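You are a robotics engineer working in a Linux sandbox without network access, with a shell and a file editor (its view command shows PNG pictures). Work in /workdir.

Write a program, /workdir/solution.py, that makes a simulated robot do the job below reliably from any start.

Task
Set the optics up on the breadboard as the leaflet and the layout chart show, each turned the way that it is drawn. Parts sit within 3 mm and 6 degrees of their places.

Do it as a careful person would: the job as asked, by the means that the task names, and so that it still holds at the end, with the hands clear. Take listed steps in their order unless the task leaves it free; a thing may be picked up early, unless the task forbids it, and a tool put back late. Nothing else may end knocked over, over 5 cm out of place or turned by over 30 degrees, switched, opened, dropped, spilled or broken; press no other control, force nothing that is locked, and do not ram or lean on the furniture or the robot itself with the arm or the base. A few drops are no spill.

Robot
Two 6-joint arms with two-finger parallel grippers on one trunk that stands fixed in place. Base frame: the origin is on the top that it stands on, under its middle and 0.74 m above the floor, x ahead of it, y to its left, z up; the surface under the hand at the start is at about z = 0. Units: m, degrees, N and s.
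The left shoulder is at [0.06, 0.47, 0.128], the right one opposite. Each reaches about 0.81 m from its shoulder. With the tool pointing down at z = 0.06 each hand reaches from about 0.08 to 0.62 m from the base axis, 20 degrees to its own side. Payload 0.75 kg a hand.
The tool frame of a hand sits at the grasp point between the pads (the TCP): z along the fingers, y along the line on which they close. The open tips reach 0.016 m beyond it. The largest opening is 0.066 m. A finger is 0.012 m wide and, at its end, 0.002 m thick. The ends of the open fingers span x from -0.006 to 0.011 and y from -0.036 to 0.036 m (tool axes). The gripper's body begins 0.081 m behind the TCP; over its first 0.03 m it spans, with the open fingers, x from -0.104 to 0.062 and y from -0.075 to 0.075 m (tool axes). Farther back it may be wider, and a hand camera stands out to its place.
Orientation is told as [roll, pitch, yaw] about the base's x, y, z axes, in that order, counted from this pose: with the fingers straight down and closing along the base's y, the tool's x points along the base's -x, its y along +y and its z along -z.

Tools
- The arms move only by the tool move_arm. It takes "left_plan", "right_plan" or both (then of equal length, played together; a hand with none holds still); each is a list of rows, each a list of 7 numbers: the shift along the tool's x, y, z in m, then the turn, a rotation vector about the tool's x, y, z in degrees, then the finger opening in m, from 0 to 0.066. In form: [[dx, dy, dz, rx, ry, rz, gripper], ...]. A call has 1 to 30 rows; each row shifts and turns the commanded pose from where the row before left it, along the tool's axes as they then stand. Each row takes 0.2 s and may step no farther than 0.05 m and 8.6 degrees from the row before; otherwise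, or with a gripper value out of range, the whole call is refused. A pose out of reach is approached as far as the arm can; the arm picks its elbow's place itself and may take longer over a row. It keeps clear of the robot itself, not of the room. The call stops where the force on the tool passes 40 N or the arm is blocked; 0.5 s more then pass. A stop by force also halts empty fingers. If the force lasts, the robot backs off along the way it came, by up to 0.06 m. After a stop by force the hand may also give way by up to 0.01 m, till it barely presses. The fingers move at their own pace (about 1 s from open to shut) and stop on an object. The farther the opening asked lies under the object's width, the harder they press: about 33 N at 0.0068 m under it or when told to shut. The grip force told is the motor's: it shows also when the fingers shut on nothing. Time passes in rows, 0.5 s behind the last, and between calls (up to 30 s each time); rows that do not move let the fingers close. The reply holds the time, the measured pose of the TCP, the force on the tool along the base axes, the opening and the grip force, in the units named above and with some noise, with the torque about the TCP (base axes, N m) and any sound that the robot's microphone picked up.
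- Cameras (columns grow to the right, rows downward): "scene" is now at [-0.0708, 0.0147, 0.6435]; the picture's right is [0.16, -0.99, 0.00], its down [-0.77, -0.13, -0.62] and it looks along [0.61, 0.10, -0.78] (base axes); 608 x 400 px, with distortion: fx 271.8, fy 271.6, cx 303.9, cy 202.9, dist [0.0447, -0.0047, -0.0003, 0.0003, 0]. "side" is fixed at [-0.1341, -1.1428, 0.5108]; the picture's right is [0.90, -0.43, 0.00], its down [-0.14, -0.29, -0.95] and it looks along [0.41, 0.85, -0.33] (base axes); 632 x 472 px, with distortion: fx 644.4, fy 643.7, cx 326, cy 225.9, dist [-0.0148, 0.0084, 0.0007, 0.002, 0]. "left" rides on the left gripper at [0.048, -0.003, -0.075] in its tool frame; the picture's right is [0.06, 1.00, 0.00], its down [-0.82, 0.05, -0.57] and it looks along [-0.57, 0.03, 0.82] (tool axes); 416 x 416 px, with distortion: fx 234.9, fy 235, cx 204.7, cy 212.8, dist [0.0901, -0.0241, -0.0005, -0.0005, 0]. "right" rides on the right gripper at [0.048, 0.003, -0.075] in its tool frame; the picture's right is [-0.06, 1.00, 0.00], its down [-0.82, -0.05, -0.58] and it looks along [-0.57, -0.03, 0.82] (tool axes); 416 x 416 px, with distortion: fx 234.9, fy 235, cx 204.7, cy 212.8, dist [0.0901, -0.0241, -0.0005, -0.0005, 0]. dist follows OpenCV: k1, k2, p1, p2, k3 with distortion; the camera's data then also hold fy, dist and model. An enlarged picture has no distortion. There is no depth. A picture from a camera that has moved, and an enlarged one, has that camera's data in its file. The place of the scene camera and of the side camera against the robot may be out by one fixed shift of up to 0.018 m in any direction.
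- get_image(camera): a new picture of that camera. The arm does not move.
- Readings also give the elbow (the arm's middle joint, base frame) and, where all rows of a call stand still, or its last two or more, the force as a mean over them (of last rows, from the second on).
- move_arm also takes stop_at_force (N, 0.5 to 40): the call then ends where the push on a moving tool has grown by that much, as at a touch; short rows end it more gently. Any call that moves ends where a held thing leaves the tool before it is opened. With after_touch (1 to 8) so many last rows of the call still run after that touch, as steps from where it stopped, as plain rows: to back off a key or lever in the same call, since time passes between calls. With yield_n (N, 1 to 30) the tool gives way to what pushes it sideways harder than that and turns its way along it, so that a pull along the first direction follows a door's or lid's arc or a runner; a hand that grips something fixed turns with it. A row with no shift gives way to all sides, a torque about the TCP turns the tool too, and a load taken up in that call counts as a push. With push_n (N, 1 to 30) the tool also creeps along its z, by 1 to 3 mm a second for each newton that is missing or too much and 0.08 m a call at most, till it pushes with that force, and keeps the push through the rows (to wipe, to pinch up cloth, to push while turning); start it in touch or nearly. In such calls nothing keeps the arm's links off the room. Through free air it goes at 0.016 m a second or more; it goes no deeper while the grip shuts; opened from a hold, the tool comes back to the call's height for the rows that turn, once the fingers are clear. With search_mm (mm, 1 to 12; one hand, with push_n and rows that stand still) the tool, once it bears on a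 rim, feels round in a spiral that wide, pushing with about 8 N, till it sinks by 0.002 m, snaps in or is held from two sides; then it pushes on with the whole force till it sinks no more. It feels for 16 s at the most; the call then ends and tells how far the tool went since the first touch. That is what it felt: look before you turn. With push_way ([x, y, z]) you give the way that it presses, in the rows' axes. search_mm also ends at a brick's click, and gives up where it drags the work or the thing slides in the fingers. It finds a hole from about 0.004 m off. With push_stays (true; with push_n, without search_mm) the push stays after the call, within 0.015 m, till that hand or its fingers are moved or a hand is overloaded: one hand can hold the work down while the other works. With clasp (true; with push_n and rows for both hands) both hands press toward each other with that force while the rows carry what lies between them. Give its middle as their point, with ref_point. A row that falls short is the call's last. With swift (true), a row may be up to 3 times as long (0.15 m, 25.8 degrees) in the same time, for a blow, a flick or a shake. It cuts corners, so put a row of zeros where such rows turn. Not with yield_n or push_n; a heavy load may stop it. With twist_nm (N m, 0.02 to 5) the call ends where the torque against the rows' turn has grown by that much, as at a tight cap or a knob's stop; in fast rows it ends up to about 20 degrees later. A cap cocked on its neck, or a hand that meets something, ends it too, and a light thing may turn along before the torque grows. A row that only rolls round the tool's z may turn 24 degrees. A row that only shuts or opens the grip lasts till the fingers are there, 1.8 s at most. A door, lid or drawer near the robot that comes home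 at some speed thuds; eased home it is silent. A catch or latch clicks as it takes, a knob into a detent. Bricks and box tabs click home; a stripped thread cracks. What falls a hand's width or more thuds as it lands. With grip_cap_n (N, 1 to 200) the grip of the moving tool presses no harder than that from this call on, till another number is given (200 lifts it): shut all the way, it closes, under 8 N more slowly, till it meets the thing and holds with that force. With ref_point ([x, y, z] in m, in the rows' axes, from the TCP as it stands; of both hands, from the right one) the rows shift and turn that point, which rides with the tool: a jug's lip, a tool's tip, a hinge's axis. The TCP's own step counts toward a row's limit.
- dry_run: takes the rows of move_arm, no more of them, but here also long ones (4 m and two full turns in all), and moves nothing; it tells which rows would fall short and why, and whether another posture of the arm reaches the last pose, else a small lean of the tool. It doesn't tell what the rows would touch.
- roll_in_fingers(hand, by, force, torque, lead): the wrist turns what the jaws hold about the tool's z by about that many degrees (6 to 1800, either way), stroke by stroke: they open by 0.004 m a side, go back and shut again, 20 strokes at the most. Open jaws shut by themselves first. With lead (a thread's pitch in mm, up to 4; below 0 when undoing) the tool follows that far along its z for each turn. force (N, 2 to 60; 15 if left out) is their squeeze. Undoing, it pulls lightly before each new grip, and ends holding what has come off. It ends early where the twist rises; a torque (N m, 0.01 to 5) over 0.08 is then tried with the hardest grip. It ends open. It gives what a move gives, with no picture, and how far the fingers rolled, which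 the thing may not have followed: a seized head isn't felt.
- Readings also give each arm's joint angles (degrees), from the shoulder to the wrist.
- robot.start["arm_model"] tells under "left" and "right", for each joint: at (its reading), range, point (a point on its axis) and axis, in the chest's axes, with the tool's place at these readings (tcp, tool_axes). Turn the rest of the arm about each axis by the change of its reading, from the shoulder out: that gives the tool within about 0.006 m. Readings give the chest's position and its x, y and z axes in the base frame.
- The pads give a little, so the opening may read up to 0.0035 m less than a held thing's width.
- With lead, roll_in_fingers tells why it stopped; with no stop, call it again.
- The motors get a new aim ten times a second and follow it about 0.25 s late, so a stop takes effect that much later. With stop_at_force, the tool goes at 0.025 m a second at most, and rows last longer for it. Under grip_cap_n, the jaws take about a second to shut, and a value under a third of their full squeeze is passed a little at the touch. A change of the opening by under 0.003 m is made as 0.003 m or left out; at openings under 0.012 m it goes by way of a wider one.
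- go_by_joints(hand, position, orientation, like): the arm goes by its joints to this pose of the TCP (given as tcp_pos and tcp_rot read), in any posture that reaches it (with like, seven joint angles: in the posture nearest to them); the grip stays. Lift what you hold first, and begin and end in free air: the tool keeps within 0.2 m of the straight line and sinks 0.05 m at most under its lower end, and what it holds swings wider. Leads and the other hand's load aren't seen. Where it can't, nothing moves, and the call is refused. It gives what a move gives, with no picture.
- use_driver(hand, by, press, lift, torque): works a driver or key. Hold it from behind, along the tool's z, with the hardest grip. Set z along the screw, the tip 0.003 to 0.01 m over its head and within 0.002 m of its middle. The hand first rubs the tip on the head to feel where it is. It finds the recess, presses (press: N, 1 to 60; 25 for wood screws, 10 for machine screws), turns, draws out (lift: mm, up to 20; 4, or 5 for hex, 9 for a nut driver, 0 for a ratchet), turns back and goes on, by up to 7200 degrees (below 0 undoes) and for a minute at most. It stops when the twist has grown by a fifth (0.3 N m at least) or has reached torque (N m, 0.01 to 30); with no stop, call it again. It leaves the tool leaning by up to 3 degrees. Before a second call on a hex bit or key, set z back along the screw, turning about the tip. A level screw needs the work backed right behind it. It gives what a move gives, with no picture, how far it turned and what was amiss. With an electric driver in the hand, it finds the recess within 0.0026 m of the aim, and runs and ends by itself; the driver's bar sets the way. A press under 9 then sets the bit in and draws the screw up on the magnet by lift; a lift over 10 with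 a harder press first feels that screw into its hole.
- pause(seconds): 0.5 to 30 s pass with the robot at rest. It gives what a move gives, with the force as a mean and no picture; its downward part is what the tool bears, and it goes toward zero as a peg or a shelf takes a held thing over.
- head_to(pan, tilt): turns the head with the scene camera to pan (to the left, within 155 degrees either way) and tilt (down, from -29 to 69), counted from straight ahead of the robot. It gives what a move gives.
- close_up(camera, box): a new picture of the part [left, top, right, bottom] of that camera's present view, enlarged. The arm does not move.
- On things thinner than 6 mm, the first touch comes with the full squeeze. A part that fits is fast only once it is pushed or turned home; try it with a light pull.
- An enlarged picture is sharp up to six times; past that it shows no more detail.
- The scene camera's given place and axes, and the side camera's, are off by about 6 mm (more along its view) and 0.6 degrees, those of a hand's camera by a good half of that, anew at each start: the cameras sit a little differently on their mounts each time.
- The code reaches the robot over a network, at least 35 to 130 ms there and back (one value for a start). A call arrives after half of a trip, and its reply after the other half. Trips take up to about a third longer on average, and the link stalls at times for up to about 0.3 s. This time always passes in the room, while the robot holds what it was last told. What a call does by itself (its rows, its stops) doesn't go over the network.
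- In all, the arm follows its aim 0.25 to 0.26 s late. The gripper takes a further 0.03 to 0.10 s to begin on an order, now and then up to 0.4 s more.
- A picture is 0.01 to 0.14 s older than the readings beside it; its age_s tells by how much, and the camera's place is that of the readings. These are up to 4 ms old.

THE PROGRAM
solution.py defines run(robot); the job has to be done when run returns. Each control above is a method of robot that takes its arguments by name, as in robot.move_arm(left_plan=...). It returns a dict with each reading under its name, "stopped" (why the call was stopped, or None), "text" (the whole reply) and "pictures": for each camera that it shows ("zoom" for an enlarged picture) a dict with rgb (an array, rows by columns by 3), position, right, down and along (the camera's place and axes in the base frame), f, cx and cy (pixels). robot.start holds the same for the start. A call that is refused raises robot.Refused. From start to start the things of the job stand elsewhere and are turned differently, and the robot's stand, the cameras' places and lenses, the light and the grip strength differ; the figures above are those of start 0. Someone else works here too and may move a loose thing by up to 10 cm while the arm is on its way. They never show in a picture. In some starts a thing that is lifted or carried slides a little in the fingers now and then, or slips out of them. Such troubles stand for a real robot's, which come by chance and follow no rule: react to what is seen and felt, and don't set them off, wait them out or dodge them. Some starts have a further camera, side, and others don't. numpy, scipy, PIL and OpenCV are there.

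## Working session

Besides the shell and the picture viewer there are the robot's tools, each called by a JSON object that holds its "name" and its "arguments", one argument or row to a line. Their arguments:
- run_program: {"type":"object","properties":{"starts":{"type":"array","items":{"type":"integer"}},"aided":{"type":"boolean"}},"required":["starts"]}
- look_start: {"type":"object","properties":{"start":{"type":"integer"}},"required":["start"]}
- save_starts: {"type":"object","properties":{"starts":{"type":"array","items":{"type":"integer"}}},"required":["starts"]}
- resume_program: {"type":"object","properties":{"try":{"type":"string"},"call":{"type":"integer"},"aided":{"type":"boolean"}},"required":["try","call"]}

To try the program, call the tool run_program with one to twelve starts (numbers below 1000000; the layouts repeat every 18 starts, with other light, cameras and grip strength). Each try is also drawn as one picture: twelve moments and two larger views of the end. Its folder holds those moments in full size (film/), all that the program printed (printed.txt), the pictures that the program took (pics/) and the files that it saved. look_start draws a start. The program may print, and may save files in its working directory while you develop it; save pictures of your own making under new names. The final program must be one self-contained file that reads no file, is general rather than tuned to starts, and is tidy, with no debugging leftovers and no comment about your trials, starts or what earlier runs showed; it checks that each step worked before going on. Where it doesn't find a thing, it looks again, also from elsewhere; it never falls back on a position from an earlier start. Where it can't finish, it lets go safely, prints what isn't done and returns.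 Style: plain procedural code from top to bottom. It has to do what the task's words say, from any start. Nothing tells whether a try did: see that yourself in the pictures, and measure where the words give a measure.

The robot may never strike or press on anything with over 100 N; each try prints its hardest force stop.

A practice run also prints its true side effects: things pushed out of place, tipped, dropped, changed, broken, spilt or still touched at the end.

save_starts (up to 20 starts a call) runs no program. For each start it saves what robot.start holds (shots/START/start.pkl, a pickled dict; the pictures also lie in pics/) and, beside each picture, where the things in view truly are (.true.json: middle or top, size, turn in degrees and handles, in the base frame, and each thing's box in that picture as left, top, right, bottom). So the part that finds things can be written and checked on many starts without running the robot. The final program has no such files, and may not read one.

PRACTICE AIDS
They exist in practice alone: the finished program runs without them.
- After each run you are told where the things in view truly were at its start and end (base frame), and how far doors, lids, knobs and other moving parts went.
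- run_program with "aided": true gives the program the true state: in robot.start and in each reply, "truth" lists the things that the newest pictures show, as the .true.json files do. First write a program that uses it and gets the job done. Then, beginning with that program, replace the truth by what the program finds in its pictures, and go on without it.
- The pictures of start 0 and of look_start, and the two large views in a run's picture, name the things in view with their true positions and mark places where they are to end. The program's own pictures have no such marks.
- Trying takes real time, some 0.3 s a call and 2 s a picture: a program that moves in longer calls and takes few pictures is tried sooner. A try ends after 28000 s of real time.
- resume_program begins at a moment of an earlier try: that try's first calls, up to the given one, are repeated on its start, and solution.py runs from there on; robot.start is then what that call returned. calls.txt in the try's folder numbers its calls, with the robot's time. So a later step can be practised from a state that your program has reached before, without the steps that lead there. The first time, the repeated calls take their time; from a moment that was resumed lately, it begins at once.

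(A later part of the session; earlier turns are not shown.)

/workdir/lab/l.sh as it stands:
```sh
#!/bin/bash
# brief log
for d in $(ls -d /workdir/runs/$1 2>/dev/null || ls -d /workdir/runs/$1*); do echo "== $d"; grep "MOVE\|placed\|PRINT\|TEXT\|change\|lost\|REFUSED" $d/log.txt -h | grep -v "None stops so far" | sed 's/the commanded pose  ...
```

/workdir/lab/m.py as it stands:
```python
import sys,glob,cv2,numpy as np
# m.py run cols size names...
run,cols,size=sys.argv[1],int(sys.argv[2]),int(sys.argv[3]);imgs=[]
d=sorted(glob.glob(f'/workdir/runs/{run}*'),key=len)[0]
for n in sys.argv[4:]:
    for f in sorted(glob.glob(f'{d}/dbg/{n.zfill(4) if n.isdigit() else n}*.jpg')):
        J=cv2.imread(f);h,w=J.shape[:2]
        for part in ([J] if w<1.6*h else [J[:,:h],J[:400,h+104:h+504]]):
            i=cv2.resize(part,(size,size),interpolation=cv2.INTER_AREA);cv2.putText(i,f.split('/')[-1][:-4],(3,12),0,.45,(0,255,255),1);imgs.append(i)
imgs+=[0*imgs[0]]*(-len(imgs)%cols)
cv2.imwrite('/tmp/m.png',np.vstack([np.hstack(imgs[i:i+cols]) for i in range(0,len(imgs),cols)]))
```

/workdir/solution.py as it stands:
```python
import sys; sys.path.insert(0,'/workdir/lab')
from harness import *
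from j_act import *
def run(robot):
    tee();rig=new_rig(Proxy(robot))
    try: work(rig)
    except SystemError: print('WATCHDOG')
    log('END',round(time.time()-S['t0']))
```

{"name": "run_program", "arguments": {
  "starts": [2,8,11,13]
}}

```text
start 2: the program ran to its end; ended at 1724 s after 1346 calls; force stops 0; side effects: none; picture: runs/029_start2/film.png
truly, at the start (base frame, m): fibre collimator middle [0.187, -0.205, 0.039], turned 5.0 degrees; half-wave plate middle [0.193, 0.422, 0.014], turned 78.0 degrees; brass iris middle [0.496, -0.246, 0.045], turned -36.0 degrees; silver mirror middle [0.215, 0.5, 0.019], turned -32.0 degrees; silver mirror middle [0.362, -0.206, 0.022], turned 44.0 degrees; silver mirror middle [0.37, 0.275, 0.017], turned -94.0 degrees; quarter-wave plate middle [0.436, -0.127, 0.053], turned 123.0 degrees; focusing lens middle [0.172, 0.203, 0.041], turned 54.0 degrees; red photodiode middle [0.307, 0.458, 0.047], turned 46.0 degrees; beam dump middle [0.108, 0.082, 0.013], turned 172.0 degrees; optical isolator middle [0.359, -0.375, 0.013], turned -30.0 degrees; splitter cube middle [0.283, 0.596, 0.015], turned -66.0 degrees; vapour cell middle [0.425, -0.486, 0.014], turned 103.0 degrees; magnetic shield middle [0.087, 0.238, 0.017], turned 179.0 degrees; filter block middle [0.191, -0.365, 0.018], turned -139.0 degrees; layout chart middle [0.639, -0.27, 0.133], turned -88.0 degrees
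truly, at the end (base frame, m): fibre collimator middle [0.46, 0.219, 0.06], turned 0.0 degrees; half-wave plate middle [0.46, 0.08, 0.061], turned 1.0 degrees; brass iris middle [0.46, 0.01, 0.065], turned -1.0 degrees; silver mirror middle [0.465, -0.126, 0.062], turned -135.0 degrees; silver mirror middle [0.3, -0.126, 0.062], turned 135.0 degrees; silver mirror middle [0.305, 0.232, 0.062], turned 0.0 degrees; quarter-wave plate middle [0.305, 0.124, 0.061], turned -180.0 degrees; focusing lens middle [0.36, -0.05, 0.061], turned -90.0 degrees; red photodiode middle [0.411, -0.05, 0.067], turned -90.0 degrees; beam dump middle [0.249, -0.05, 0.06], turned 90.0 degrees; optical isolator middle [0.46, 0.15, 0.083], turned -90.0 degrees; splitter cube middle [0.305, -0.05, 0.083], turned 90.0 degrees; vapour cell middle [0.305, 0.042, 0.083], turned -90.0 degrees; magnetic shield middle [0.305, 0.041, 0.085], turned 90.0 degrees; filter block middle [0.305, 0.174, 0.083], turned -180.0 degrees; leaflet middle [0.609, 0.377, 0.133], turned -79.0 degrees
Setback: the isolator is not where it was.
Setback: the left arm stopped in row 3 (left hand): the held thing left the tool; the commanded pose is now the measured one.
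Setback: the lens has slipped out of the fingers.
Setback: the left arm stopped in row 6 (left hand): the held thing left the tool; the commanded pose is now the measured one.
Setback: the lens has slipped out of the fingers.
Setback: the left arm stopped in row 5 (left hand): the held thing left the tool; the commanded pose is now the measured one.
Setback: the mirror has slipped out of the fingers.
All parts are set up as the chart shows.

start 8: the program ran to its end; ended at 1190 s after 795 calls; force stops 0; side effects: wj mirror2 is still touched; picture: runs/029_start8/film.png
truly, at the start (base frame, m): fibre collimator middle [0.5, -0.483, 0.039], turned 111.0 degrees; half-wave plate middle [0.521, 0.152, 0.041], turned -36.0 degrees; brass iris middle [0.23, -0.15, 0.057], turned -47.0 degrees; silver mirror middle [0.498, 0.283, 0.016], turned 173.0 degrees; silver mirror middle [0.531, -0.137, 0.017], turned -162.0 degrees; silver mirror middle [0.368, 0.028, 0.029], turned -135.0 degrees; quarter-wave plate middle [0.197, -0.435, 0.041], turned -29.0 degrees; focusing lens middle [0.319, 0.197, 0.053], turned 14.0 degrees; red photodiode middle [0.408, 0.406, 0.047], turned 68.0 degrees; beam dump middle [0.457, -0.121, 0.052], turned -163.0 degrees; optical isolator middle [0.358, -0.448, 0.013], turned 139.0 degrees; splitter cube middle [0.464, 0.474, 0.015], turned -117.0 degrees; vapour cell middle [0.523, -0.379, 0.014], turned 65.0 degrees; magnetic shield middle [0.325, 0.468, 0.017], turned -48.0 degrees; filter block middle [0.264, -0.418, 0.018], turned -97.0 degrees; layout chart middle [0.669, -0.225, 0.133], turned -90.0 degrees
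truly, at the end (base frame, m): fibre collimator middle [0.46, 0.169, 0.06], turned 0.0 degrees; half-wave plate middle [0.46, 0.03, 0.061], turned 0.0 degrees; brass iris middle [0.46, -0.04, 0.065], turned 180.0 degrees; silver mirror middle [0.465, -0.176, 0.062], turned -135.0 degrees; silver mirror middle [0.531, -0.137, 0.017], turned -162.0 degrees; silver mirror middle [0.363, 0.038, 0.029], turned -128.0 degrees; quarter-wave plate middle [0.197, -0.435, 0.041], turned -29.0 degrees; focusing lens middle [0.36, -0.1, 0.061], turned 91.0 degrees; red photodiode middle [0.411, -0.1, 0.067], turned -90.0 degrees; beam dump middle [0.457, -0.121, 0.052], turned -163.0 degrees; optical isolator middle [0.46, 0.1, 0.083], turned -90.0 degrees; splitter cube middle [0.464, 0.474, 0.015], turned -117.0 degrees; vapour cell middle [0.523, -0.379, 0.014], turned 65.0 degrees; magnetic shield middle [0.325, 0.468, 0.017], turned -48.0 degrees; filter block middle [0.264, -0.418, 0.018], turned -97.0 degrees; leaflet middle [0.67, 0.225, 0.133], turned -90.0 degrees
Setback: the right arm stopped in row 6 (right hand): the held thing left the tool; the commanded pose is now the measured one.
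Setback: the iris has slipped out of the fingers.
Setback: the mirror does not go in.
Setback: the left arm stopped in row 3 (left hand): the held thing left the tool; the commanded pose is now the measured one.
Setback: the left arm has no free way.
Setback: the left arm has no free way.
Setback: the left arm has no free way.
Setback: the left arm has no free way.
Setback: the left arm has no free way.
Setback: the left arm has no free way.
Setback: the left arm has no free way.
Setback: the left arm has no free way.
Setback: the left arm has no free way.
Setback: the left arm has no free way.
Setback: the left arm has no free way.
Setback: the left arm has no free way.
Setback: the left arm has no free way.
Setback: the left arm has no free way.
Setback: the left arm has no free way.
Setback: the left arm has no free way.
Setback: the left arm has no free way.
Setback: the left arm has no free way.
Not done: mirror at (-55, -170) mm; quarter-wave plate at (-55, 75) mm; filter at (-55, 125) mm; mirror at (-55, 175) mm; vapour cell at (-55, -8) mm; beam dump at (-112, -100) mm; splitter cube at (-55, -100) mm; shield at (-55, -8) mm.

start 11: the program ran to its end; ended at 1497 s after 1169 calls; force stops 0; side effects: none; picture: runs/029_start11/film.png
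truly, at the start (base frame, m): fibre collimator middle [0.427, -0.028, 0.052], turned 84.0 degrees; half-wave plate middle [0.457, 0.262, 0.049], turned -166.0 degrees; brass iris middle [0.24, -0.122, 0.057], turned -166.0 degrees; silver mirror middle [0.38, 0.392, 0.019], turned 8.0 degrees; silver mirror middle [0.537, -0.153, 0.016], turned 163.0 degrees; silver mirror middle [0.362, 0.049, 0.029], turned 59.0 degrees; quarter-wave plate middle [0.382, -0.121, 0.053], turned 117.0 degrees; focusing lens middle [0.178, 0.329, 0.041], turned 23.0 degrees; red photodiode middle [0.517, 0.213, 0.047], turned 55.0 degrees; beam dump middle [0.538, -0.343, 0.039], turned 78.0 degrees; optical isolator middle [0.298, -0.503, 0.013], turned 164.0 degrees; splitter cube middle [0.474, 0.373, 0.015], turned -83.0 degrees; vapour cell middle [0.423, -0.474, 0.014], turned 8.0 degrees; magnetic shield middle [0.138, 0.138, 0.017], turned 81.0 degrees; filter block middle [0.524, -0.254, 0.018], turned 52.0 degrees; layout chart middle [0.671, -0.275, 0.133], turned -90.0 degrees
truly, at the end (base frame, m): fibre collimator middle [0.46, 0.119, 0.06], turned 0.0 degrees; half-wave plate middle [0.46, -0.02, 0.061], turned 180.0 degrees; brass iris middle [0.46, -0.09, 0.065], turned 179.0 degrees; silver mirror middle [0.466, -0.226, 0.062], turned -135.0 degrees; silver mirror middle [0.305, 0.133, 0.062], turned 0.0 degrees; silver mirror middle [0.3, -0.226, 0.062], turned 135.0 degrees; quarter-wave plate middle [0.305, 0.024, 0.061], turned 178.0 degrees; focusing lens middle [0.36, -0.15, 0.061], turned 90.0 degrees; red photodiode middle [0.411, -0.15, 0.067], turned -90.0 degrees; beam dump middle [0.249, -0.15, 0.06], turned 90.0 degrees; optical isolator middle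 [0.46, 0.051, 0.083], turned -90.0 degrees; splitter cube middle [0.305, -0.15, 0.083], turned -90.0 degrees; vapour cell middle [0.305, -0.058, 0.083], turned 90.0 degrees; magnetic shield middle [0.305, -0.058, 0.085], turned -90.0 degrees; filter block middle [0.305, 0.075, 0.083], turned 0.0 degrees
All parts are set up as the chart shows.

start 13: the program ran to its end; ended at 1504 s after 1184 calls; force stops 0; side effects: none; picture: runs/029_start13/film.png
truly, at the start (base frame, m): fibre collimator middle [0.092, -0.33, 0.039], turned 116.0 degrees; half-wave plate middle [0.241, 0.244, 0.053], turned -76.0 degrees; brass iris middle [0.442, -0.148, 0.045], turned -109.0 degrees; silver mirror middle [0.328, 0.329, 0.017], turned -91.0 degrees; silver mirror middle [0.436, -0.265, 0.019], turned 156.0 degrees; silver mirror middle [0.305, 0.134, 0.029], turned 137.0 degrees; quarter-wave plate middle [0.339, 0.015, 0.053], turned -28.0 degrees; focusing lens middle [0.137, 0.154, 0.053], turned -137.0 degrees; red photodiode middle [0.111, 0.067, 0.047], turned 157.0 degrees; beam dump middle [0.259, -0.156, 0.047], turned -136.0 degrees; optical isolator middle [0.11, -0.144, 0.013], turned -2.0 degrees; splitter cube middle [0.433, 0.358, 0.015], turned 142.0 degrees; vapour cell middle [0.295, -0.346, 0.014], turned 95.0 degrees; magnetic shield middle [0.249, 0.607, 0.017], turned 170.0 degrees; filter block middle [0.424, -0.054, 0.018], turned 89.0 degrees; layout chart middle [0.569, -0.125, 0.133], turned -90.0 degrees
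truly, at the end (base frame, m): fibre collimator middle [0.36, 0.269, 0.06], turned 0.0 degrees; half-wave plate middle [0.36, 0.13, 0.061], turned 0.0 degrees; brass iris middle [0.36, 0.06, 0.065], turned 0.0 degrees; silver mirror middle [0.2, -0.075, 0.062], turned 135.0 degrees; silver mirror middle [0.366, -0.076, 0.062], turned -135.0 degrees; silver mirror middle [0.205, 0.283, 0.062], turned 0.0 degrees; quarter-wave plate middle [0.205, 0.174, 0.061], turned -1.0 degrees; focusing lens middle [0.26, 0.0, 0.061], turned 90.0 degrees; red photodiode middle [0.312, 0.0, 0.067], turned -90.0 degrees; beam dump middle [0.149, 0.0, 0.06], turned 90.0 degrees; optical isolator middle [0.36, 0.2, 0.083], turned -90.0 degrees; splitter cube middle [0.205, 0.0, 0.083], turned -90.0 degrees; vapour cell middle [0.205, 0.093, 0.083], turned -90.0 degrees; magnetic shield middle [0.205, 0.091, 0.085], turned -90.0 degrees; filter block middle [0.205, 0.224, 0.083], turned 180.0 degrees; leaflet middle [0.569, 0.325, 0.133], turned -90.0 degrees
Setback: the left arm stopped in row 5 (left hand): the held thing left the tool; the commanded pose is now the measured one.
Setback: the half-wave plate has slipped out of the fingers.
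Setback: the right arm stopped in row 1 (right hand): the held thing left the tool; the commanded pose is now the measured one.
Setback: the fibre collimator has slipped out of the fingers.
Setback: the right arm stopped in row 11 (right hand): the held thing left the tool; the commanded pose is now the measured one.
Setback: the mirror has slipped out of the fingers.
Setback: the beam dump has moved.
Setback: the beam dump has moved.
All parts are set up as the chart shows.
```

```bash
cd /workdir; lab/l.sh 029_start8 | head -30; lab/l.sh 029_start2 ; lab/l.sh 029_start13; lab/l.sh 029_start11 | cut -c1-100
```

```text
== /workdir/runs/029_start8
[167 276s] iris right 2.6/1 w37 26>26 to [100. -40. 20.]
[182 283s] TEXT move_arm stopped in row 6 (right hand): the held thing left the tool; 
[182 283s] PRINT Setback: the right arm stopped in row 6 (right hand): the held thing left the tool; 
[183 283s] PRINT Setback: the iris has slipped out of the fingers.
[218 351s] iris right 7.6/2 w37 24>5 to [-242.3 -11.3 12.8] up-0.09 => [-1.1 0.7 1.4 -0.1 0.1 -0.4]
[251 384s] iris right 4.2/1 w37 50>45 to [100. -40. 20.] => [0.1 0.5 0.1 0. 0.1 0.3]
[296 406s] half-wave plate left 2.6/1 w37 26>26 to [100. 30. 20.] => [-0. -0.3 0.2 0.2 -0. 0.5]
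[343 428s] isolator right 4.2/2 w26 4>0 to [-220. -50. 0.] => [ 0.4 1.2 -0.8 -0. -0. 0.2]
[377 446s] isolator left 2.2/1 w26 15>15 to [100. 100. 69.6] => [-0.3 0.3 -0.1 0.3 -0.2 -0. ]
[418 465s] fibre collimator right 4.4/2 w34 0>0 to [-112. -100. 20.] => [ 0.1 -0.2 0.5 0.1 -0.1 0.1]
[461 483s] fibre collimator left 2.4/1 w34 30>30 to [100. 170. 20.] => [ 0.2 0.1 -0.3 -0.1 -0.4 -0.3]
[507 505s] lens left 3.1/1 w37 37>37 to [ 0. -100. 20.] => [-0. 0. 0.4 -0.3 0.1 0.7]
[549 524s] photodiode left 4.0/1 w20 45>45 to [ 52. -100. 20.] => [-0.1 -0.1 0. -0.1 -0.1 0.4]
[615 591s] mirror left 7.2/2 w38 54>45 to [-112. -100. 20.]
[693 634s] PRINT Setback: the mirror does not go in.
 => [-0.5 -0.4 0.9 -0.3 0.2 -0.1]
[727 685s] mirror right 2.1/1 w38 0>0 to [ 100. -170. 20.] => [-0.1 0.2 0.2 0. 0.1 -0. ]
[767 748s] mirror left 9.7/3 w40 9>9 to [-203.8 98.9 14.5] up-0.15
[777 757s] TEXT move_arm stopped in row 3 (left hand): the held thing left the tool; 
[777 757s] PRINT Setback: the left arm stopped in row 3 (left hand): the held thing left the tool; 
[778 768s] PRINT Setback: the left arm has no free way.
[779 779s] PRINT Setback: the left arm has no free way.
[780 791s] PRINT Setback: the left arm has no free way.
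[781 804s] PRINT Setback: the left arm has no free way.
[782 818s] PRINT Setback: the left arm has no free way.
[783 831s] PRINT Setback: the left arm has no free way.
[784 843s] PRINT Setback: the left arm has no free way.
[785 855s] PRINT Setback: the left arm has no free way.
[786 867s] PRINT Setback: the left arm has no free way.
== /workdir/runs/029_start2
[171 275s] iris right 3.0/1 w37 26>26 to [100. -40. 20.] => [ 0.4 -0.1 0.3 -0. -0. -1.1]
[223 339s] mirror left 7.8/2 w16 16>16 to [-140.6 254.1 17.9] up0.00 => [-1.7 -0.3 -0.1 0.1 -0.1 0.7]
[262 372s] half-wave plate left 6.4/1 w37 36>47 to [100. 30. 20.] => [ 0.1 -0.4 0.2 -0.2 -0.2 0.6]
[303 392s] isolator right 4.1/2 w26 0>0 to [-200. -50. 0.] => [-0.8 -1.2 -0.4 -0. -0. 0.3]
[336 409s] isolator left 2.1/1 w26 0>0 to [100. 100. 69.6]
[339 411s] PRINT Setback: the isolator is not where it was.
[371 431s] isolator left 2.4/1 w26 0>0 to [100. 100. 69.6] => [ 0.4 0.7 -0.6 -0.1 -0.1 -0. ]
[418 452s] fibre collimator left 3.3/1 w34 45>45 to [100. 170. 20.] => [ 0.2 -0.4 -0. -0.2 -0.3 -0.4]
[489 489s] lens left 2.6/1 w37 27>26 to [ 0. -100. 20.]
[500 494s] TEXT move_arm stopped in row 3 (left hand): the held thing left the tool; 
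[500 494s] PRINT Setback: the left arm stopped in row 3 (left hand): the held thing left the tool; 
[501 494s] PRINT Setback: the lens has slipped out of the fingers.
[536 515s] change mirror 0.112
[542 587s] lens left 7.8/2 w37 6>5 to [ 30. 459.5 12.8] up-0.09
[553 596s] TEXT move_arm stopped in row 6 (left hand): the held thing left the tool; 
[553 596s] PRINT Setback: the left arm stopped in row 6 (left hand): the held thing left the tool; 
[554 596s] PRINT Setback: the lens has slipped out of the fingers.
[594 622s] photodiode left 3.6/1 w20 30>30 to [ 52. -100. 20.] => [-0. 0.1 -0.1 0.1 0. -0.1]
[658 685s] quarter-wave plate right 2.1/1 w37 0>0 to [ -88. -340. 15.2] => [-0.5 0.2 0.9 0.1 -0.3 -0.1]
[699 723s] mirror left 6.4/2 w16 45>45 to [-112. -100. 20.] => [-0.2 -0.1 0.5 0.1 0.1 0. ]
[741 761s] mirror right 2.6/1 w38 15>15 to [ 100. -170. 20.] => [ 0.1 0.2 -0. 0.1 -0.2 -0.3]
[791 795s] mirror right 7.2/2 w38 34>60 to [ -55. -170. 20.] => [-0.1 -0.6 -0.2 0.1 -0.2 -0.2]
[832 828s] mirror right 2.1/1 w38 0>0 to [ -55. -170. 20.] => [-0.1 -0.6 0.2 0.1 0.3 -0.2]
[874 851s] lens left 8.3/2 w37 48>60 to [-112. -100. 20.] => [ 0. 0.5 0. -0. 0.1 -0.1]
[917 875s] lens right 2.1/1 w37 15>15 to [ 0. -100. 20.] => [-0. 0.5 1. 0. -0.3 0.2]
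[958 894s] quarter-wave plate right 2.9/1 w37 45>45 to [-55. 75. 20.] => [-0.9 0. 0.7 0. 0. 0.5]
[1006 917s] filter right 4.2/1 w36 44>45 to [-55. 125. 64.8] => [-1. -0.1 -0. -0.2 0.2 0.3]
[1045 942s] mirror left 7.5/2 w40 8>16 to [ 29.8 428.1 14.5] up-0.15
[1059 954s] TEXT move_arm stopped in row 5 (left hand): the held thing left the tool; 
[1059 954s] PRINT Setback: the left arm stopped in row 5 (left hand): the held thing left the tool; 
[1060 955s] PRINT Setback: the mirror has slipped out of the fingers.
[1095 1007s] mirror left 3.8/1 w16 45>45 to [-55. 175. 20.] => [ 0.2 0.6 -1. -0.4 -0.2 0.2]
[1143 1030s] vapour cell right 2.5/1 w25 15>15 to [-55. -8. 68.7] => [ 0.2 -0.2 -0.2 -0.1 -0.1 0.3]
[1186 1051s] beam dump left 5.5/1 w33 37>45 to [-112. -100. 20.] => [-0.1 0.4 -0. -0.1 -0.1 0.3]
[1227 1072s] beam dump right 2.0/1 w31 0>0 to [-112. -100. 20.] => [-0.1 0.5 0.6 0.1 -0.2 -0.1]
[1267 1091s] splitter cube left 2.3/1 w30 15>15 to [ -55. -100. 67.7] => [ 0.2 0.3 -0.1 -0.4 -0.2 0. ]
[1307 1110s] shield left 2.0/1 w41 1>0 to [-55. -8. 67.8] => [ 0.9 0.5 0.4 0.2 -0.1 -0.2]
[1346 1129s] PRINT All parts are set up as the chart shows.
== /workdir/runs/029_start13
[144 252s] iris right 2.6/1 w37 30>30 to [100. -40. 20.] => [ 0.3 -0.1 -0.1 -0.2 0.1 -0.4]
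[192 278s] half-wave plate left 2.0/1 w37 0>0 to [100. 30. 20.]
[210 284s] TEXT move_arm stopped in row 5 (left hand): the held thing left the tool; 
[210 284s] PRINT Setback: the left arm stopped in row 5 (left hand): the held thing left the tool; 
[211 285s] PRINT Setback: the half-wave plate has slipped out of the fingers.
[243 305s] half-wave plate left 2.0/1 w37 0>0 to [100. 30. 20.] => [ 0.3 -0.2 -0.1 -0. -0.2 0.3]
[283 328s] isolator left 3.6/1 w46 30>30 to [100. 100. 69.6] => [ 0.1 -0.1 -0. -0.4 -0.2 0.2]
[324 353s] fibre collimator right 5.0/2 w12 0>0 to [-112. -100. 20.]
[335 358s] TEXT move_arm stopped in row 1 (right hand): the held thing left the tool; 
[335 358s] PRINT Setback: the right arm stopped in row 1 (right hand): the held thing left the tool; 
[336 358s] PRINT Setback: the fibre collimator has slipped out of the fingers.
[371 424s] fibre collimator right 11.9/3 w12 15>15 to [-238.7 -394.6 17. ] up0.00 => [-3.5 -1. 0.3 -0.1 0.8 0. ]
[406 467s] fibre collimator right 5.8/2 w12 45>45 to [-112. -100. 20.] => [-0.3 -0.2 0.6 -0. -0.1 -0.3]
[449 489s] fibre collimator left 2.0/1 w34 0>0 to [100. 170. 20.] => [ 0. -0.2 0. -0.1 -0. -0.3]
[496 510s] lens left 2.1/1 w37 0>0 to [ 0. -100. 20.] => [-0.3 0.4 0.1 0.2 0.1 0.2]
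[539 533s] photodiode left 4.0/1 w30 15>15 to [ 52. -100. 20.] => [-0.1 -0.3 0.5 0. 0.1 0.1]
[580 552s] change quarter-wave plate 0.08
[580 615s] mirror right 8.3/2 w40 38>47 to [ 171.1 -463.8 14.5] up-0.15
[595 630s] TEXT move_arm stopped in row 11 (right hand): the held thing left the tool; 
[595 630s] PRINT Setback: the right arm stopped in row 11 (right hand): the held thing left the tool; 
[596 631s] PRINT Setback: the mirror has slipped out of the fingers.
[631 731s] mirror right 3.8/1 w38 54>45 to [ 100. -170. 20.] => [-0.6 0.2 0.2 0. 0.1 0.2]
[674 775s] mirror left 8.2/2 w40 21>9 to [-256.2 61.1 14.5] up-0.15 => [ 0.4 1.4 -1.6 -0. 0.5 -1.2]
[707 818s] mirror right 4.6/1 w38 39>60 to [ -55. -170. 20.] => [ 0.3 0. 0.4 0.1 0.1 -0.4]
[750 844s] quarter-wave plate left 2.9/1 w37 15>15 to [-55. 75. 20.] => [-0.6 -0.1 -0.5 0. 0. -0.5]
[790 865s] filter left 3.3/1 w16 30>30 to [-55. 125. 64.8] => [-1. -0. -0.8 0.1 0.2 -0.3]
[862 908s] mirror left 10.2/2 w12 6>6 to [140.2 531.9 14.5] up-0.15 => [-0.6 -1.7 1.1 -1.4 0.2 -1.6]
[894 943s] mirror left 4.2/1 w38 54>45 to [-55. 175. 20.] => [-0.1 -0. -0.1 -0.2 0.1 -0.5]
[979 985s] vapour cell right 2.7/1 w25 15>15 to [-55. -8. 68.7] => [-0.5 1.2 -0.1 -0.1 0.1 0.2]
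[1018 1004s] beam dump right 2.0/1 w31 0>0 to [-112. -100. 20.]
[1021 1005s] PRINT Setback: the beam dump has moved.
[1028 1009s] beam dump right 2.0/1 w31 1>0 to [-112. -100. 20.]
[1031 1011s] PRINT Setback: the beam dump has moved.
[1038 1014s] beam dump right 2.0/1 w31 0>0 to [-112. -100. 20.] => [-0.2 -0.3 0.9 0.1 -0.2 0.2]
[1078 1036s] splitter cube left 2.0/1 w30 1>0 to [ -55. -100. 67.7] => [ 0.2 0.4 -0.3 -0. -0.1 0. ]
[1143 1064s] shield left 2.0/1 w41 1>0 to [-55. -8. 67.8] => [ 0.5 -0. 0.4 0. 0.2 -0.4]
[1184 1083s] PRINT All parts are set up as the chart shows.
== /workdir/runs/029_start11
[156 265s] iris right 2.4/1 w37 30>30 to [100. -40. 20.] => [ 0.5 -0.3 0.1 0.2 -0.2 0.1]
[199 286s] fibre collimator right 2.6/1 w34 30>30 to [ -88. -340. 15.2] => [ 0.2 -0.4 0.7 -0. 0.1 0.
[240 311s] half-wave plate left 2.9/1 w37 45>45 to [100. 30. 20.] => [ 0.1 -0.9 -0.4 0. -0.2 -0.2]
[299 344s] isolator right 4.5/2 w26 0>0 to [-220. -50. 0.] => [ 2.3 0.9 0.1 -0. 0. -0.4]
[332 360s] isolator left 2.5/1 w26 30>30 to [100. 100. 69.6] => [-0.5 -0.3 -0.5 -0.2 0.2 0. ]
[375 382s] fibre collimator right 4.5/2 w34 15>15 to [-55. 75. 20.] => [ 0.1 0.4 0.7 -0.1 0.3 0. ]
[419 404s] fibre collimator left 2.1/1 w34 15>15 to [100. 170. 20.] => [-0.2 0.5 -0.4 -0. -0.1 0.1]
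[460 429s] lens left 4.7/2 w37 0>0 to [-55. 75. 20.] => [ 0.6 0.3 0. -0.1 0. 0.1]
[503 454s] lens right 2.6/1 w37 15>15 to [ 0. -100. 20.] => [ 0.3 0.1 0.9 -0. 0.4 -0.1]
[544 472s] change quarter-wave plate 0.053
[544 474s] photodiode left 4.7/2 w30 15>15 to [-55. 75. 20.] => [1. 0.3 0.3 0.2 0. 0.3]
[584 494s] photodiode right 2.6/1 w30 15>15 to [ 52. -100. 20.] => [ 0.1 -0.1 0.1 -0. 0. 0.4]
[627 541s] mirror left 5.7/2 w16 46>45 to [-112. -100. 20.] => [ 0. 0.1 0.2 -0.1 -0.1 0.2]
[673 606s] mirror right 2.1/1 w38 0>0 to [ 100. -170. 20.] => [-0.5 -0.1 0.3 0.1 0.1 -0. ]
[715 663s] mirror left 9.1/3 w38 6>6 to [-50.2 428.1 14.5] up-0.15 => [-0.2 3.7 1.1 0.9 0.6 -1.3]
[749 699s] mirror left 6.2/2 w38 54>45 to [-112. -100. 20.] => [-0.5 0.1 0.9 -0.2 0.3 0.2]
[797 733s] mirror right 2.1/1 w38 0>0 to [ -55. -170. 20.] => [-0.1 -0.5 0.1 0. 0.1 0.1]
[839 756s] quarter-wave plate right 4.1/1 w37 27>26 to [-55. 75. 20.] => [-1. -0.3 0.1 0.1 0.1 -1.4]
[882 776s] filter right 4.4/1 w36 15>15 to [-55. 125. 64.8] => [-0.4 -0.7 -0.7 -0. -0. -0. ]
[925 803s] mirror right 7.7/2 w38 21>21 to [-251.1 -86.2 14.5] up-0.15 => [-1. -1.3 -0.4 0.3 0.6 -1.
[962 830s] mirror left 4.1/1 w38 54>45 to [-55. 175. 20.] => [-0.4 0.2 -0.2 0.2 0.1 0.1]
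[1004 853s] vapour cell right 2.2/1 w25 0>0 to [-55. -8. 68.7] => [-0.3 0.6 -0.2 0. -0.2 -0.1]
[1042 872s] beam dump right 2.0/1 w31 0>0 to [-112. -100. 20.] => [-0.1 0.1 0.6 0.2 -0.3 0. ]
[1082 891s] splitter cube left 3.0/1 w30 45>45 to [ -55. -100. 67.7] => [ 0.2 0.1 -0.6 -0.2 -0. -0.1
[1122 912s] shield left 2.4/1 w41 29>30 to [-55. -8. 67.8] => [ 0.1 0.8 0.5 0.5 -0.2 0.2]
[1169 935s] PRINT All parts are set up as the chart shows.
```

```bash
cd /workdir; awk -F'[][ ]' '$2>=760 && $2<=780' runs/029_start8/log.txt | grep -v askew | cut -c1-250; sed -n 770,782p runs/029_start8/calls.txt; awk -F'[][ ]' '$2>=615 && $2<=700' runs/029_start8/log.txt | grep -v "askew\|afar\|bench" | cut -c1-150; cd lab; python m.py 029_start8 3 420 $(ls ../runs/029_start8/dbg | grep jpg | awk -F_ '$1>=767 && $1<=780' | sed 's/.jpg//')
```

```text
[762 705s] placed [-0.1  0.2  0.2  0.   0.1 -0. ]
[762 705s] SNAP
[767 748s] MOVE mirror left cost 9.7/3 w40 tilt 9>9 from [37.9 -0.4 27.9] up-0.16 to [-203.8   98.9   14.5] up-0.15
[770 754s] look mirror share 0.72 score 238
[772 755s] glide [-1.6 -0.5 -1.7  0.1  0.3 -0.3]
[774 755s] look mirror share 0.74 score 250
[775 756s] glide [-0.7  0.6 -1.1  0.2  0.4 -0.2]
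[775 756s] settled [-0.7  0.6 -1.1  0.2  0.4 -0.2]
[776 756s] shut -0.0009
[777 757s] TEXT move_arm stopped in row 3 (left hand): the held thing left the tool; the commanded pose is now the measured one stopped in row 3 (left hand): the held thing left the tool; the commanded pose is now the measured one
[777 757s] PRINT Setback: the left arm stopped in row 3 (left hand): the held thing left the tool; the commanded pose is now the measured one.
[778 767s] CARRY mirror left cost 9.0/3 w11 tilt 9>9 from [38.3 -0.8 27.2] up-0.16 to [-203.8   98.9   14.5] up-0.15
[778 768s] PRINT Setback: the left arm has no free way.
[779 778s] CARRY mirror left cost 9.0/3 w11 tilt 9>9 from [38.3 -0.8 27.2] up-0.16 to [-203.8   98.9   14.5] up-0.15
[779 779s] PRINT Setback: the left arm has no free way.
[780 790s] CARRY mirror left cost 9.0/3 w11 tilt 9>9 from [38.3 -0.8 27.2] up-0.16 to [-203.8   98.9   14.5] up-0.15
[780 791s] PRINT Setback: the left arm has no free way.
770 1021.6 s close_up
771 1022.7 s move_arm
772 1024.0 s move_arm
773 1025.1 s pause
774 1025.1 s close_up
775 1026.6 s move_arm
776 1028.0 s move_arm
777 1029.8 s move_arm
778 1031.3 s pause
779 1041.2 s pause
780 1050.5 s pause
781 1060.2 s pause
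782 1070.1 s pause
[615 591s] MOVE mirror left cost 7.2/2 w38 tilt 54>45 from [132.2 241.5  15.8] up-0.16 to [-112. -100.   20.] up1.00
[618 597s] look mirror share 0.82 score 320
[620 597s] glide [ 0.1 -0.8 -1.5  0.1 -0.2 -0. ]
[622 598s] look mirror share 0.79 score 298
[623 599s] glide [-0.4  0.2 -1.2 -0.  -0.3  0.1]
[624 599s] settled [ 0.4 -0.3 -0.3 -0.1 -0.3  0.2]
[625 599s] shut -0.0008
[629 601s] grip mirror share 0.77 score 206 [-0.2 -0.2 -0.6  0.2 -0.3  0. ] [ 0.6 -0.9 -1.  -0.5 -0.1 -0.5] -6
[629 602s] CARRY mirror left cost 4.5/2 w37 tilt 55>44 from [132.7 241.3  14.9] up-0.16 to [-112. -100.   20.] up1.00
[633 607s] grip mirror share 0.84 score 400 [ 0.1 -0.1 -0.5  0.   0.  -0.1] [ 0.5 -0.9 -0.5 -0.6 -0.1 -0.4] 4
[634 608s] glide [-1.3 -1.1  0.1 -0.   0.1 -0.2]
[637 610s] grip mirror share 0.85 score 373 [ 0.5 -0.8 -0.5 -0.6 -0.2 -0.3] [0. 0. 0. 0. 0. 0.] 5
[637 610s] sink 7.9 4.9 [1.4, -0.56] 0
[638 611s] sink 8.6 1.2 [0.2, 0.22] 0
[639 611s] sink 3.9 1.0 [0.15, 0.19] 0
[640 612s] sink 0.9 1.4 [-0.11, -0.3] 0
[641 612s] sink 0.8 1.4 [-0.17, -0.27] 2
[642 612s] sink -0.5 0.7 [-0.14, 0.13] 3
[643 613s] sink -0.9 1.5 [-0.26, 0.29] 7
[644 613s] sink -1.2 1.8 [-0.31, 0.36] 8
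[645 614s] sink -1.4 1.7 [-0.29, 0.32] 10
[646 614s] sink -2.2 0.4 [-0.11, 0.05] 11
[647 614s] sink -2.2 0.4 [-0.11, 0.05] 12
[648 615s] sink -2.3 0.3 [-0.07, 0.05] 14
[649 615s] sink -2.4 0.3 [-0.08, 0.06] 15
[650 615s] sink -2.4 0.3 [-0.08, 0.06] 17
[654 618s] grip mirror share 0.86 score 364 [ 3.2 -0.5  0.6 -0.3 -3.  -0.4] [0. 0. 0. 0. 0. 0.] 36
[655 618s] glide [-2.1 -1.7 -0.7  0.1  0.1 -0.3]
[658 620s] grip mirror share 0.84 score 342 [ 0. -0. -0. -0. -0. -0.] [-0.1 -0.   0.1  0.   0.  -0.1] 1
[658 620s] sink 7.6 5.3 [1.32, -0.68] 0
[659 620s] sink 10.2 0.7 [0.01, 0.15] 0
[660 621s] sink 4.2 0.9 [-0.16, 0.17] 0
[661 621s] sink -0.2 0.7 [-0.19, -0.04] 0
[662 622s] sink -0.8 1.3 [-0.33, 0.17] 4
[663 622s] sink -0.9 1.6 [-0.38, 0.22] 5
[664 622s] sink -0.8 1.5 [-0.38, 0.19] 7
[665 623s] sink -0.8 1.5 [-0.37, 0.21] 8
[666 623s] sink -1.2 1.8 [-0.37, 0.29] 10
[667 623s] sink -0.8 0.7 [-0.16, 0.09] 11
[668 624s] sink -0.8 0.7 [-0.16, 0.09] 12
[669 624s] sink -0.8 0.7 [-0.16, 0.09] 14
[670 624s] sink -0.8 0.7 [-0.16, 0.09] 15
[671 625s] sink -0.8 0.7 [-0.16, 0.09] 17
[675 627s] grip mirror share 0.85 score 318 [ 1.4  0.1  0.3  0.1 -1.3 -0.1] [0. 0. 0. 0. 0. 0.] 9
[676 627s] glide [-1.9 -0.6 -1.2 -0.2  0.1  0. ]
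[679 629s] grip mirror share 0.82 score 311 [-0.  0. -0.  0.  0. -0.] [-0.  0. -0.  0.  0.  0.] 0
[679 629s] sink 7.1 6.4 [1.35, -1.01] 0
[680 630s] sink 9.5 1.0 [-0.26, -0.1] 0
[681 630s] sink 5.4 0.7 [-0.03, 0.15] 0
[682 630s] sink 0.5 1.4 [0.38, 0.09] 0
[683 631s] sink 0.4 1.3 [-0.23, -0.22] 2
[684 631s] sink 0.3 1.3 [-0.24, -0.2] 3
[685 631s] sink 0.5 1.0 [-0.13, 0.2] 5
[686 631s] sink -0.7 1.4 [-0.17, 0.29] 8
[687 632s] sink -0.8 1.5 [-0.2, 0.29] 10
[688 632s] sink -0.8 1.5 [-0.2, 0.29] 11
[689 633s] sink -0.8 1.5 [-0.2, 0.3] 12
[690 633s] sink -1.1 0.8 [0.04, 0.18] 14
[691 633s] sink -1.1 0.8 [0.04, 0.18] 15
[692 634s] sink -1.1 0.8 [0.04, 0.18] 17
[693 634s] PRINT Setback: the mirror does not go in.
[694 635s] CARRY mirror left cost 4.5/2 w37 tilt 60>40 from [132.7 241.3  14.9] up-0.16 to [-112. -100.   20.] up1.00
[699 642s] grip mirror share 0.85 score 466 [ 1.3 -0.5  0.1 -0.3 -1.2 -0.2] [0. 0. 0. 0. 0. 0.] 26
[700 642s] glide [-2.8  1.  -0.1  0.   0.1 -0.2]
```

View /tmp/m.png

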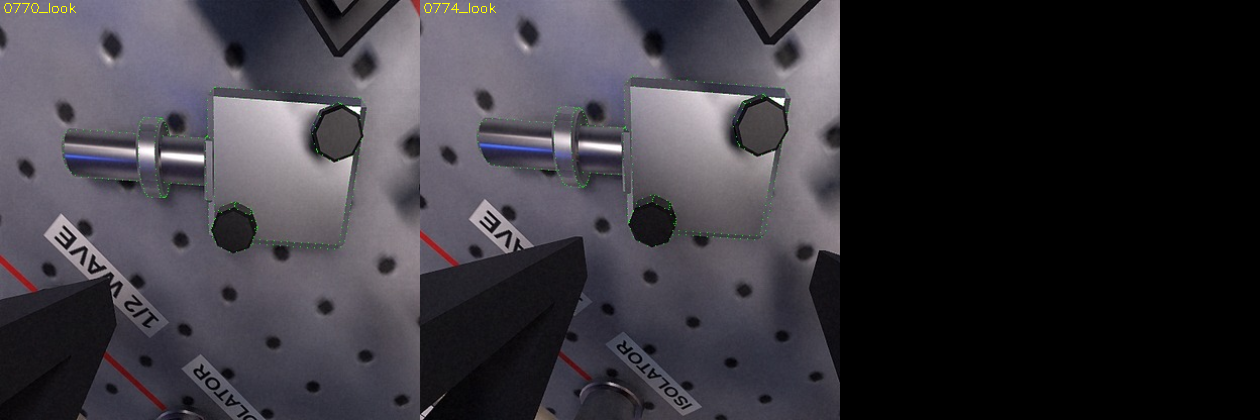

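View /workdir/runs/029_start8/film.png

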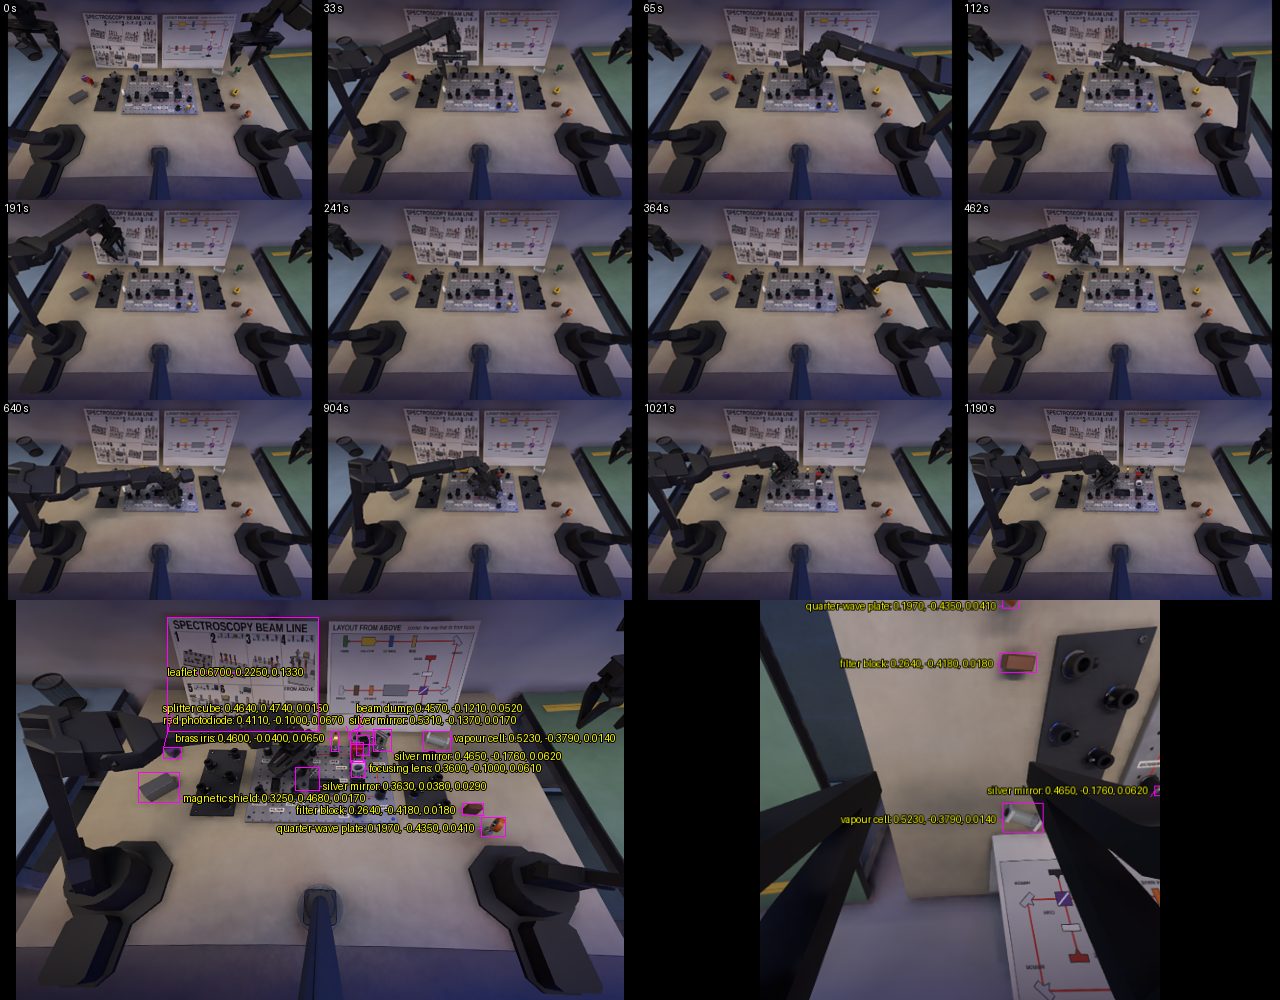

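```bash
cd /workdir; ls; wc -l src/*; cat lab/build.py
```

```text
dev
lab
mont.py
pics
runs
shots
solution.py
src
start0
      0 src/__pycache__
    107 src/a_geo.py
    145 src/b_shapes.py
    220 src/c_models.py
    346 src/d_arm.py
    222 src/e_vision.py
    193 src/f_calibrate.py
    395 src/g_find.py
    129 src/h_survey.py
    309 src/i_plan.py
    348 src/j_act.py
   2414 total
import glob,re
out=[]
for f in sorted(glob.glob('/workdir/src/[a-j]_*.py')):
    lines=[l for l in open(f).read().split('\n') if not re.match(r'from [a-j]_\w+ import',l) and not re.search(r'\b(TRACE|SNAP|RAW)\(',l) and l.strip()!="before = arm['q'], arm['aim']"]
    out.append('\n'.join(lines).strip('\n'))
s='\n\n\n'.join(out)+'\n'
s=s.replace("def run(robot):\n    rig = new_rig(robot)\n    work(rig)\n\n\ndef work(rig):\n    checked = False\n","def run(robot):\n    rig, checked = new_rig(robot), False\n")
open('/workdir/solution.py','w').write(s)
print(len(s.split('\n')),'lines; long:',[i+1 for i,l in enumerate(s.split('\n')) if len(l)>120])
compile(s,'s','exec')wc: src/__pycache__: Is a directory
```

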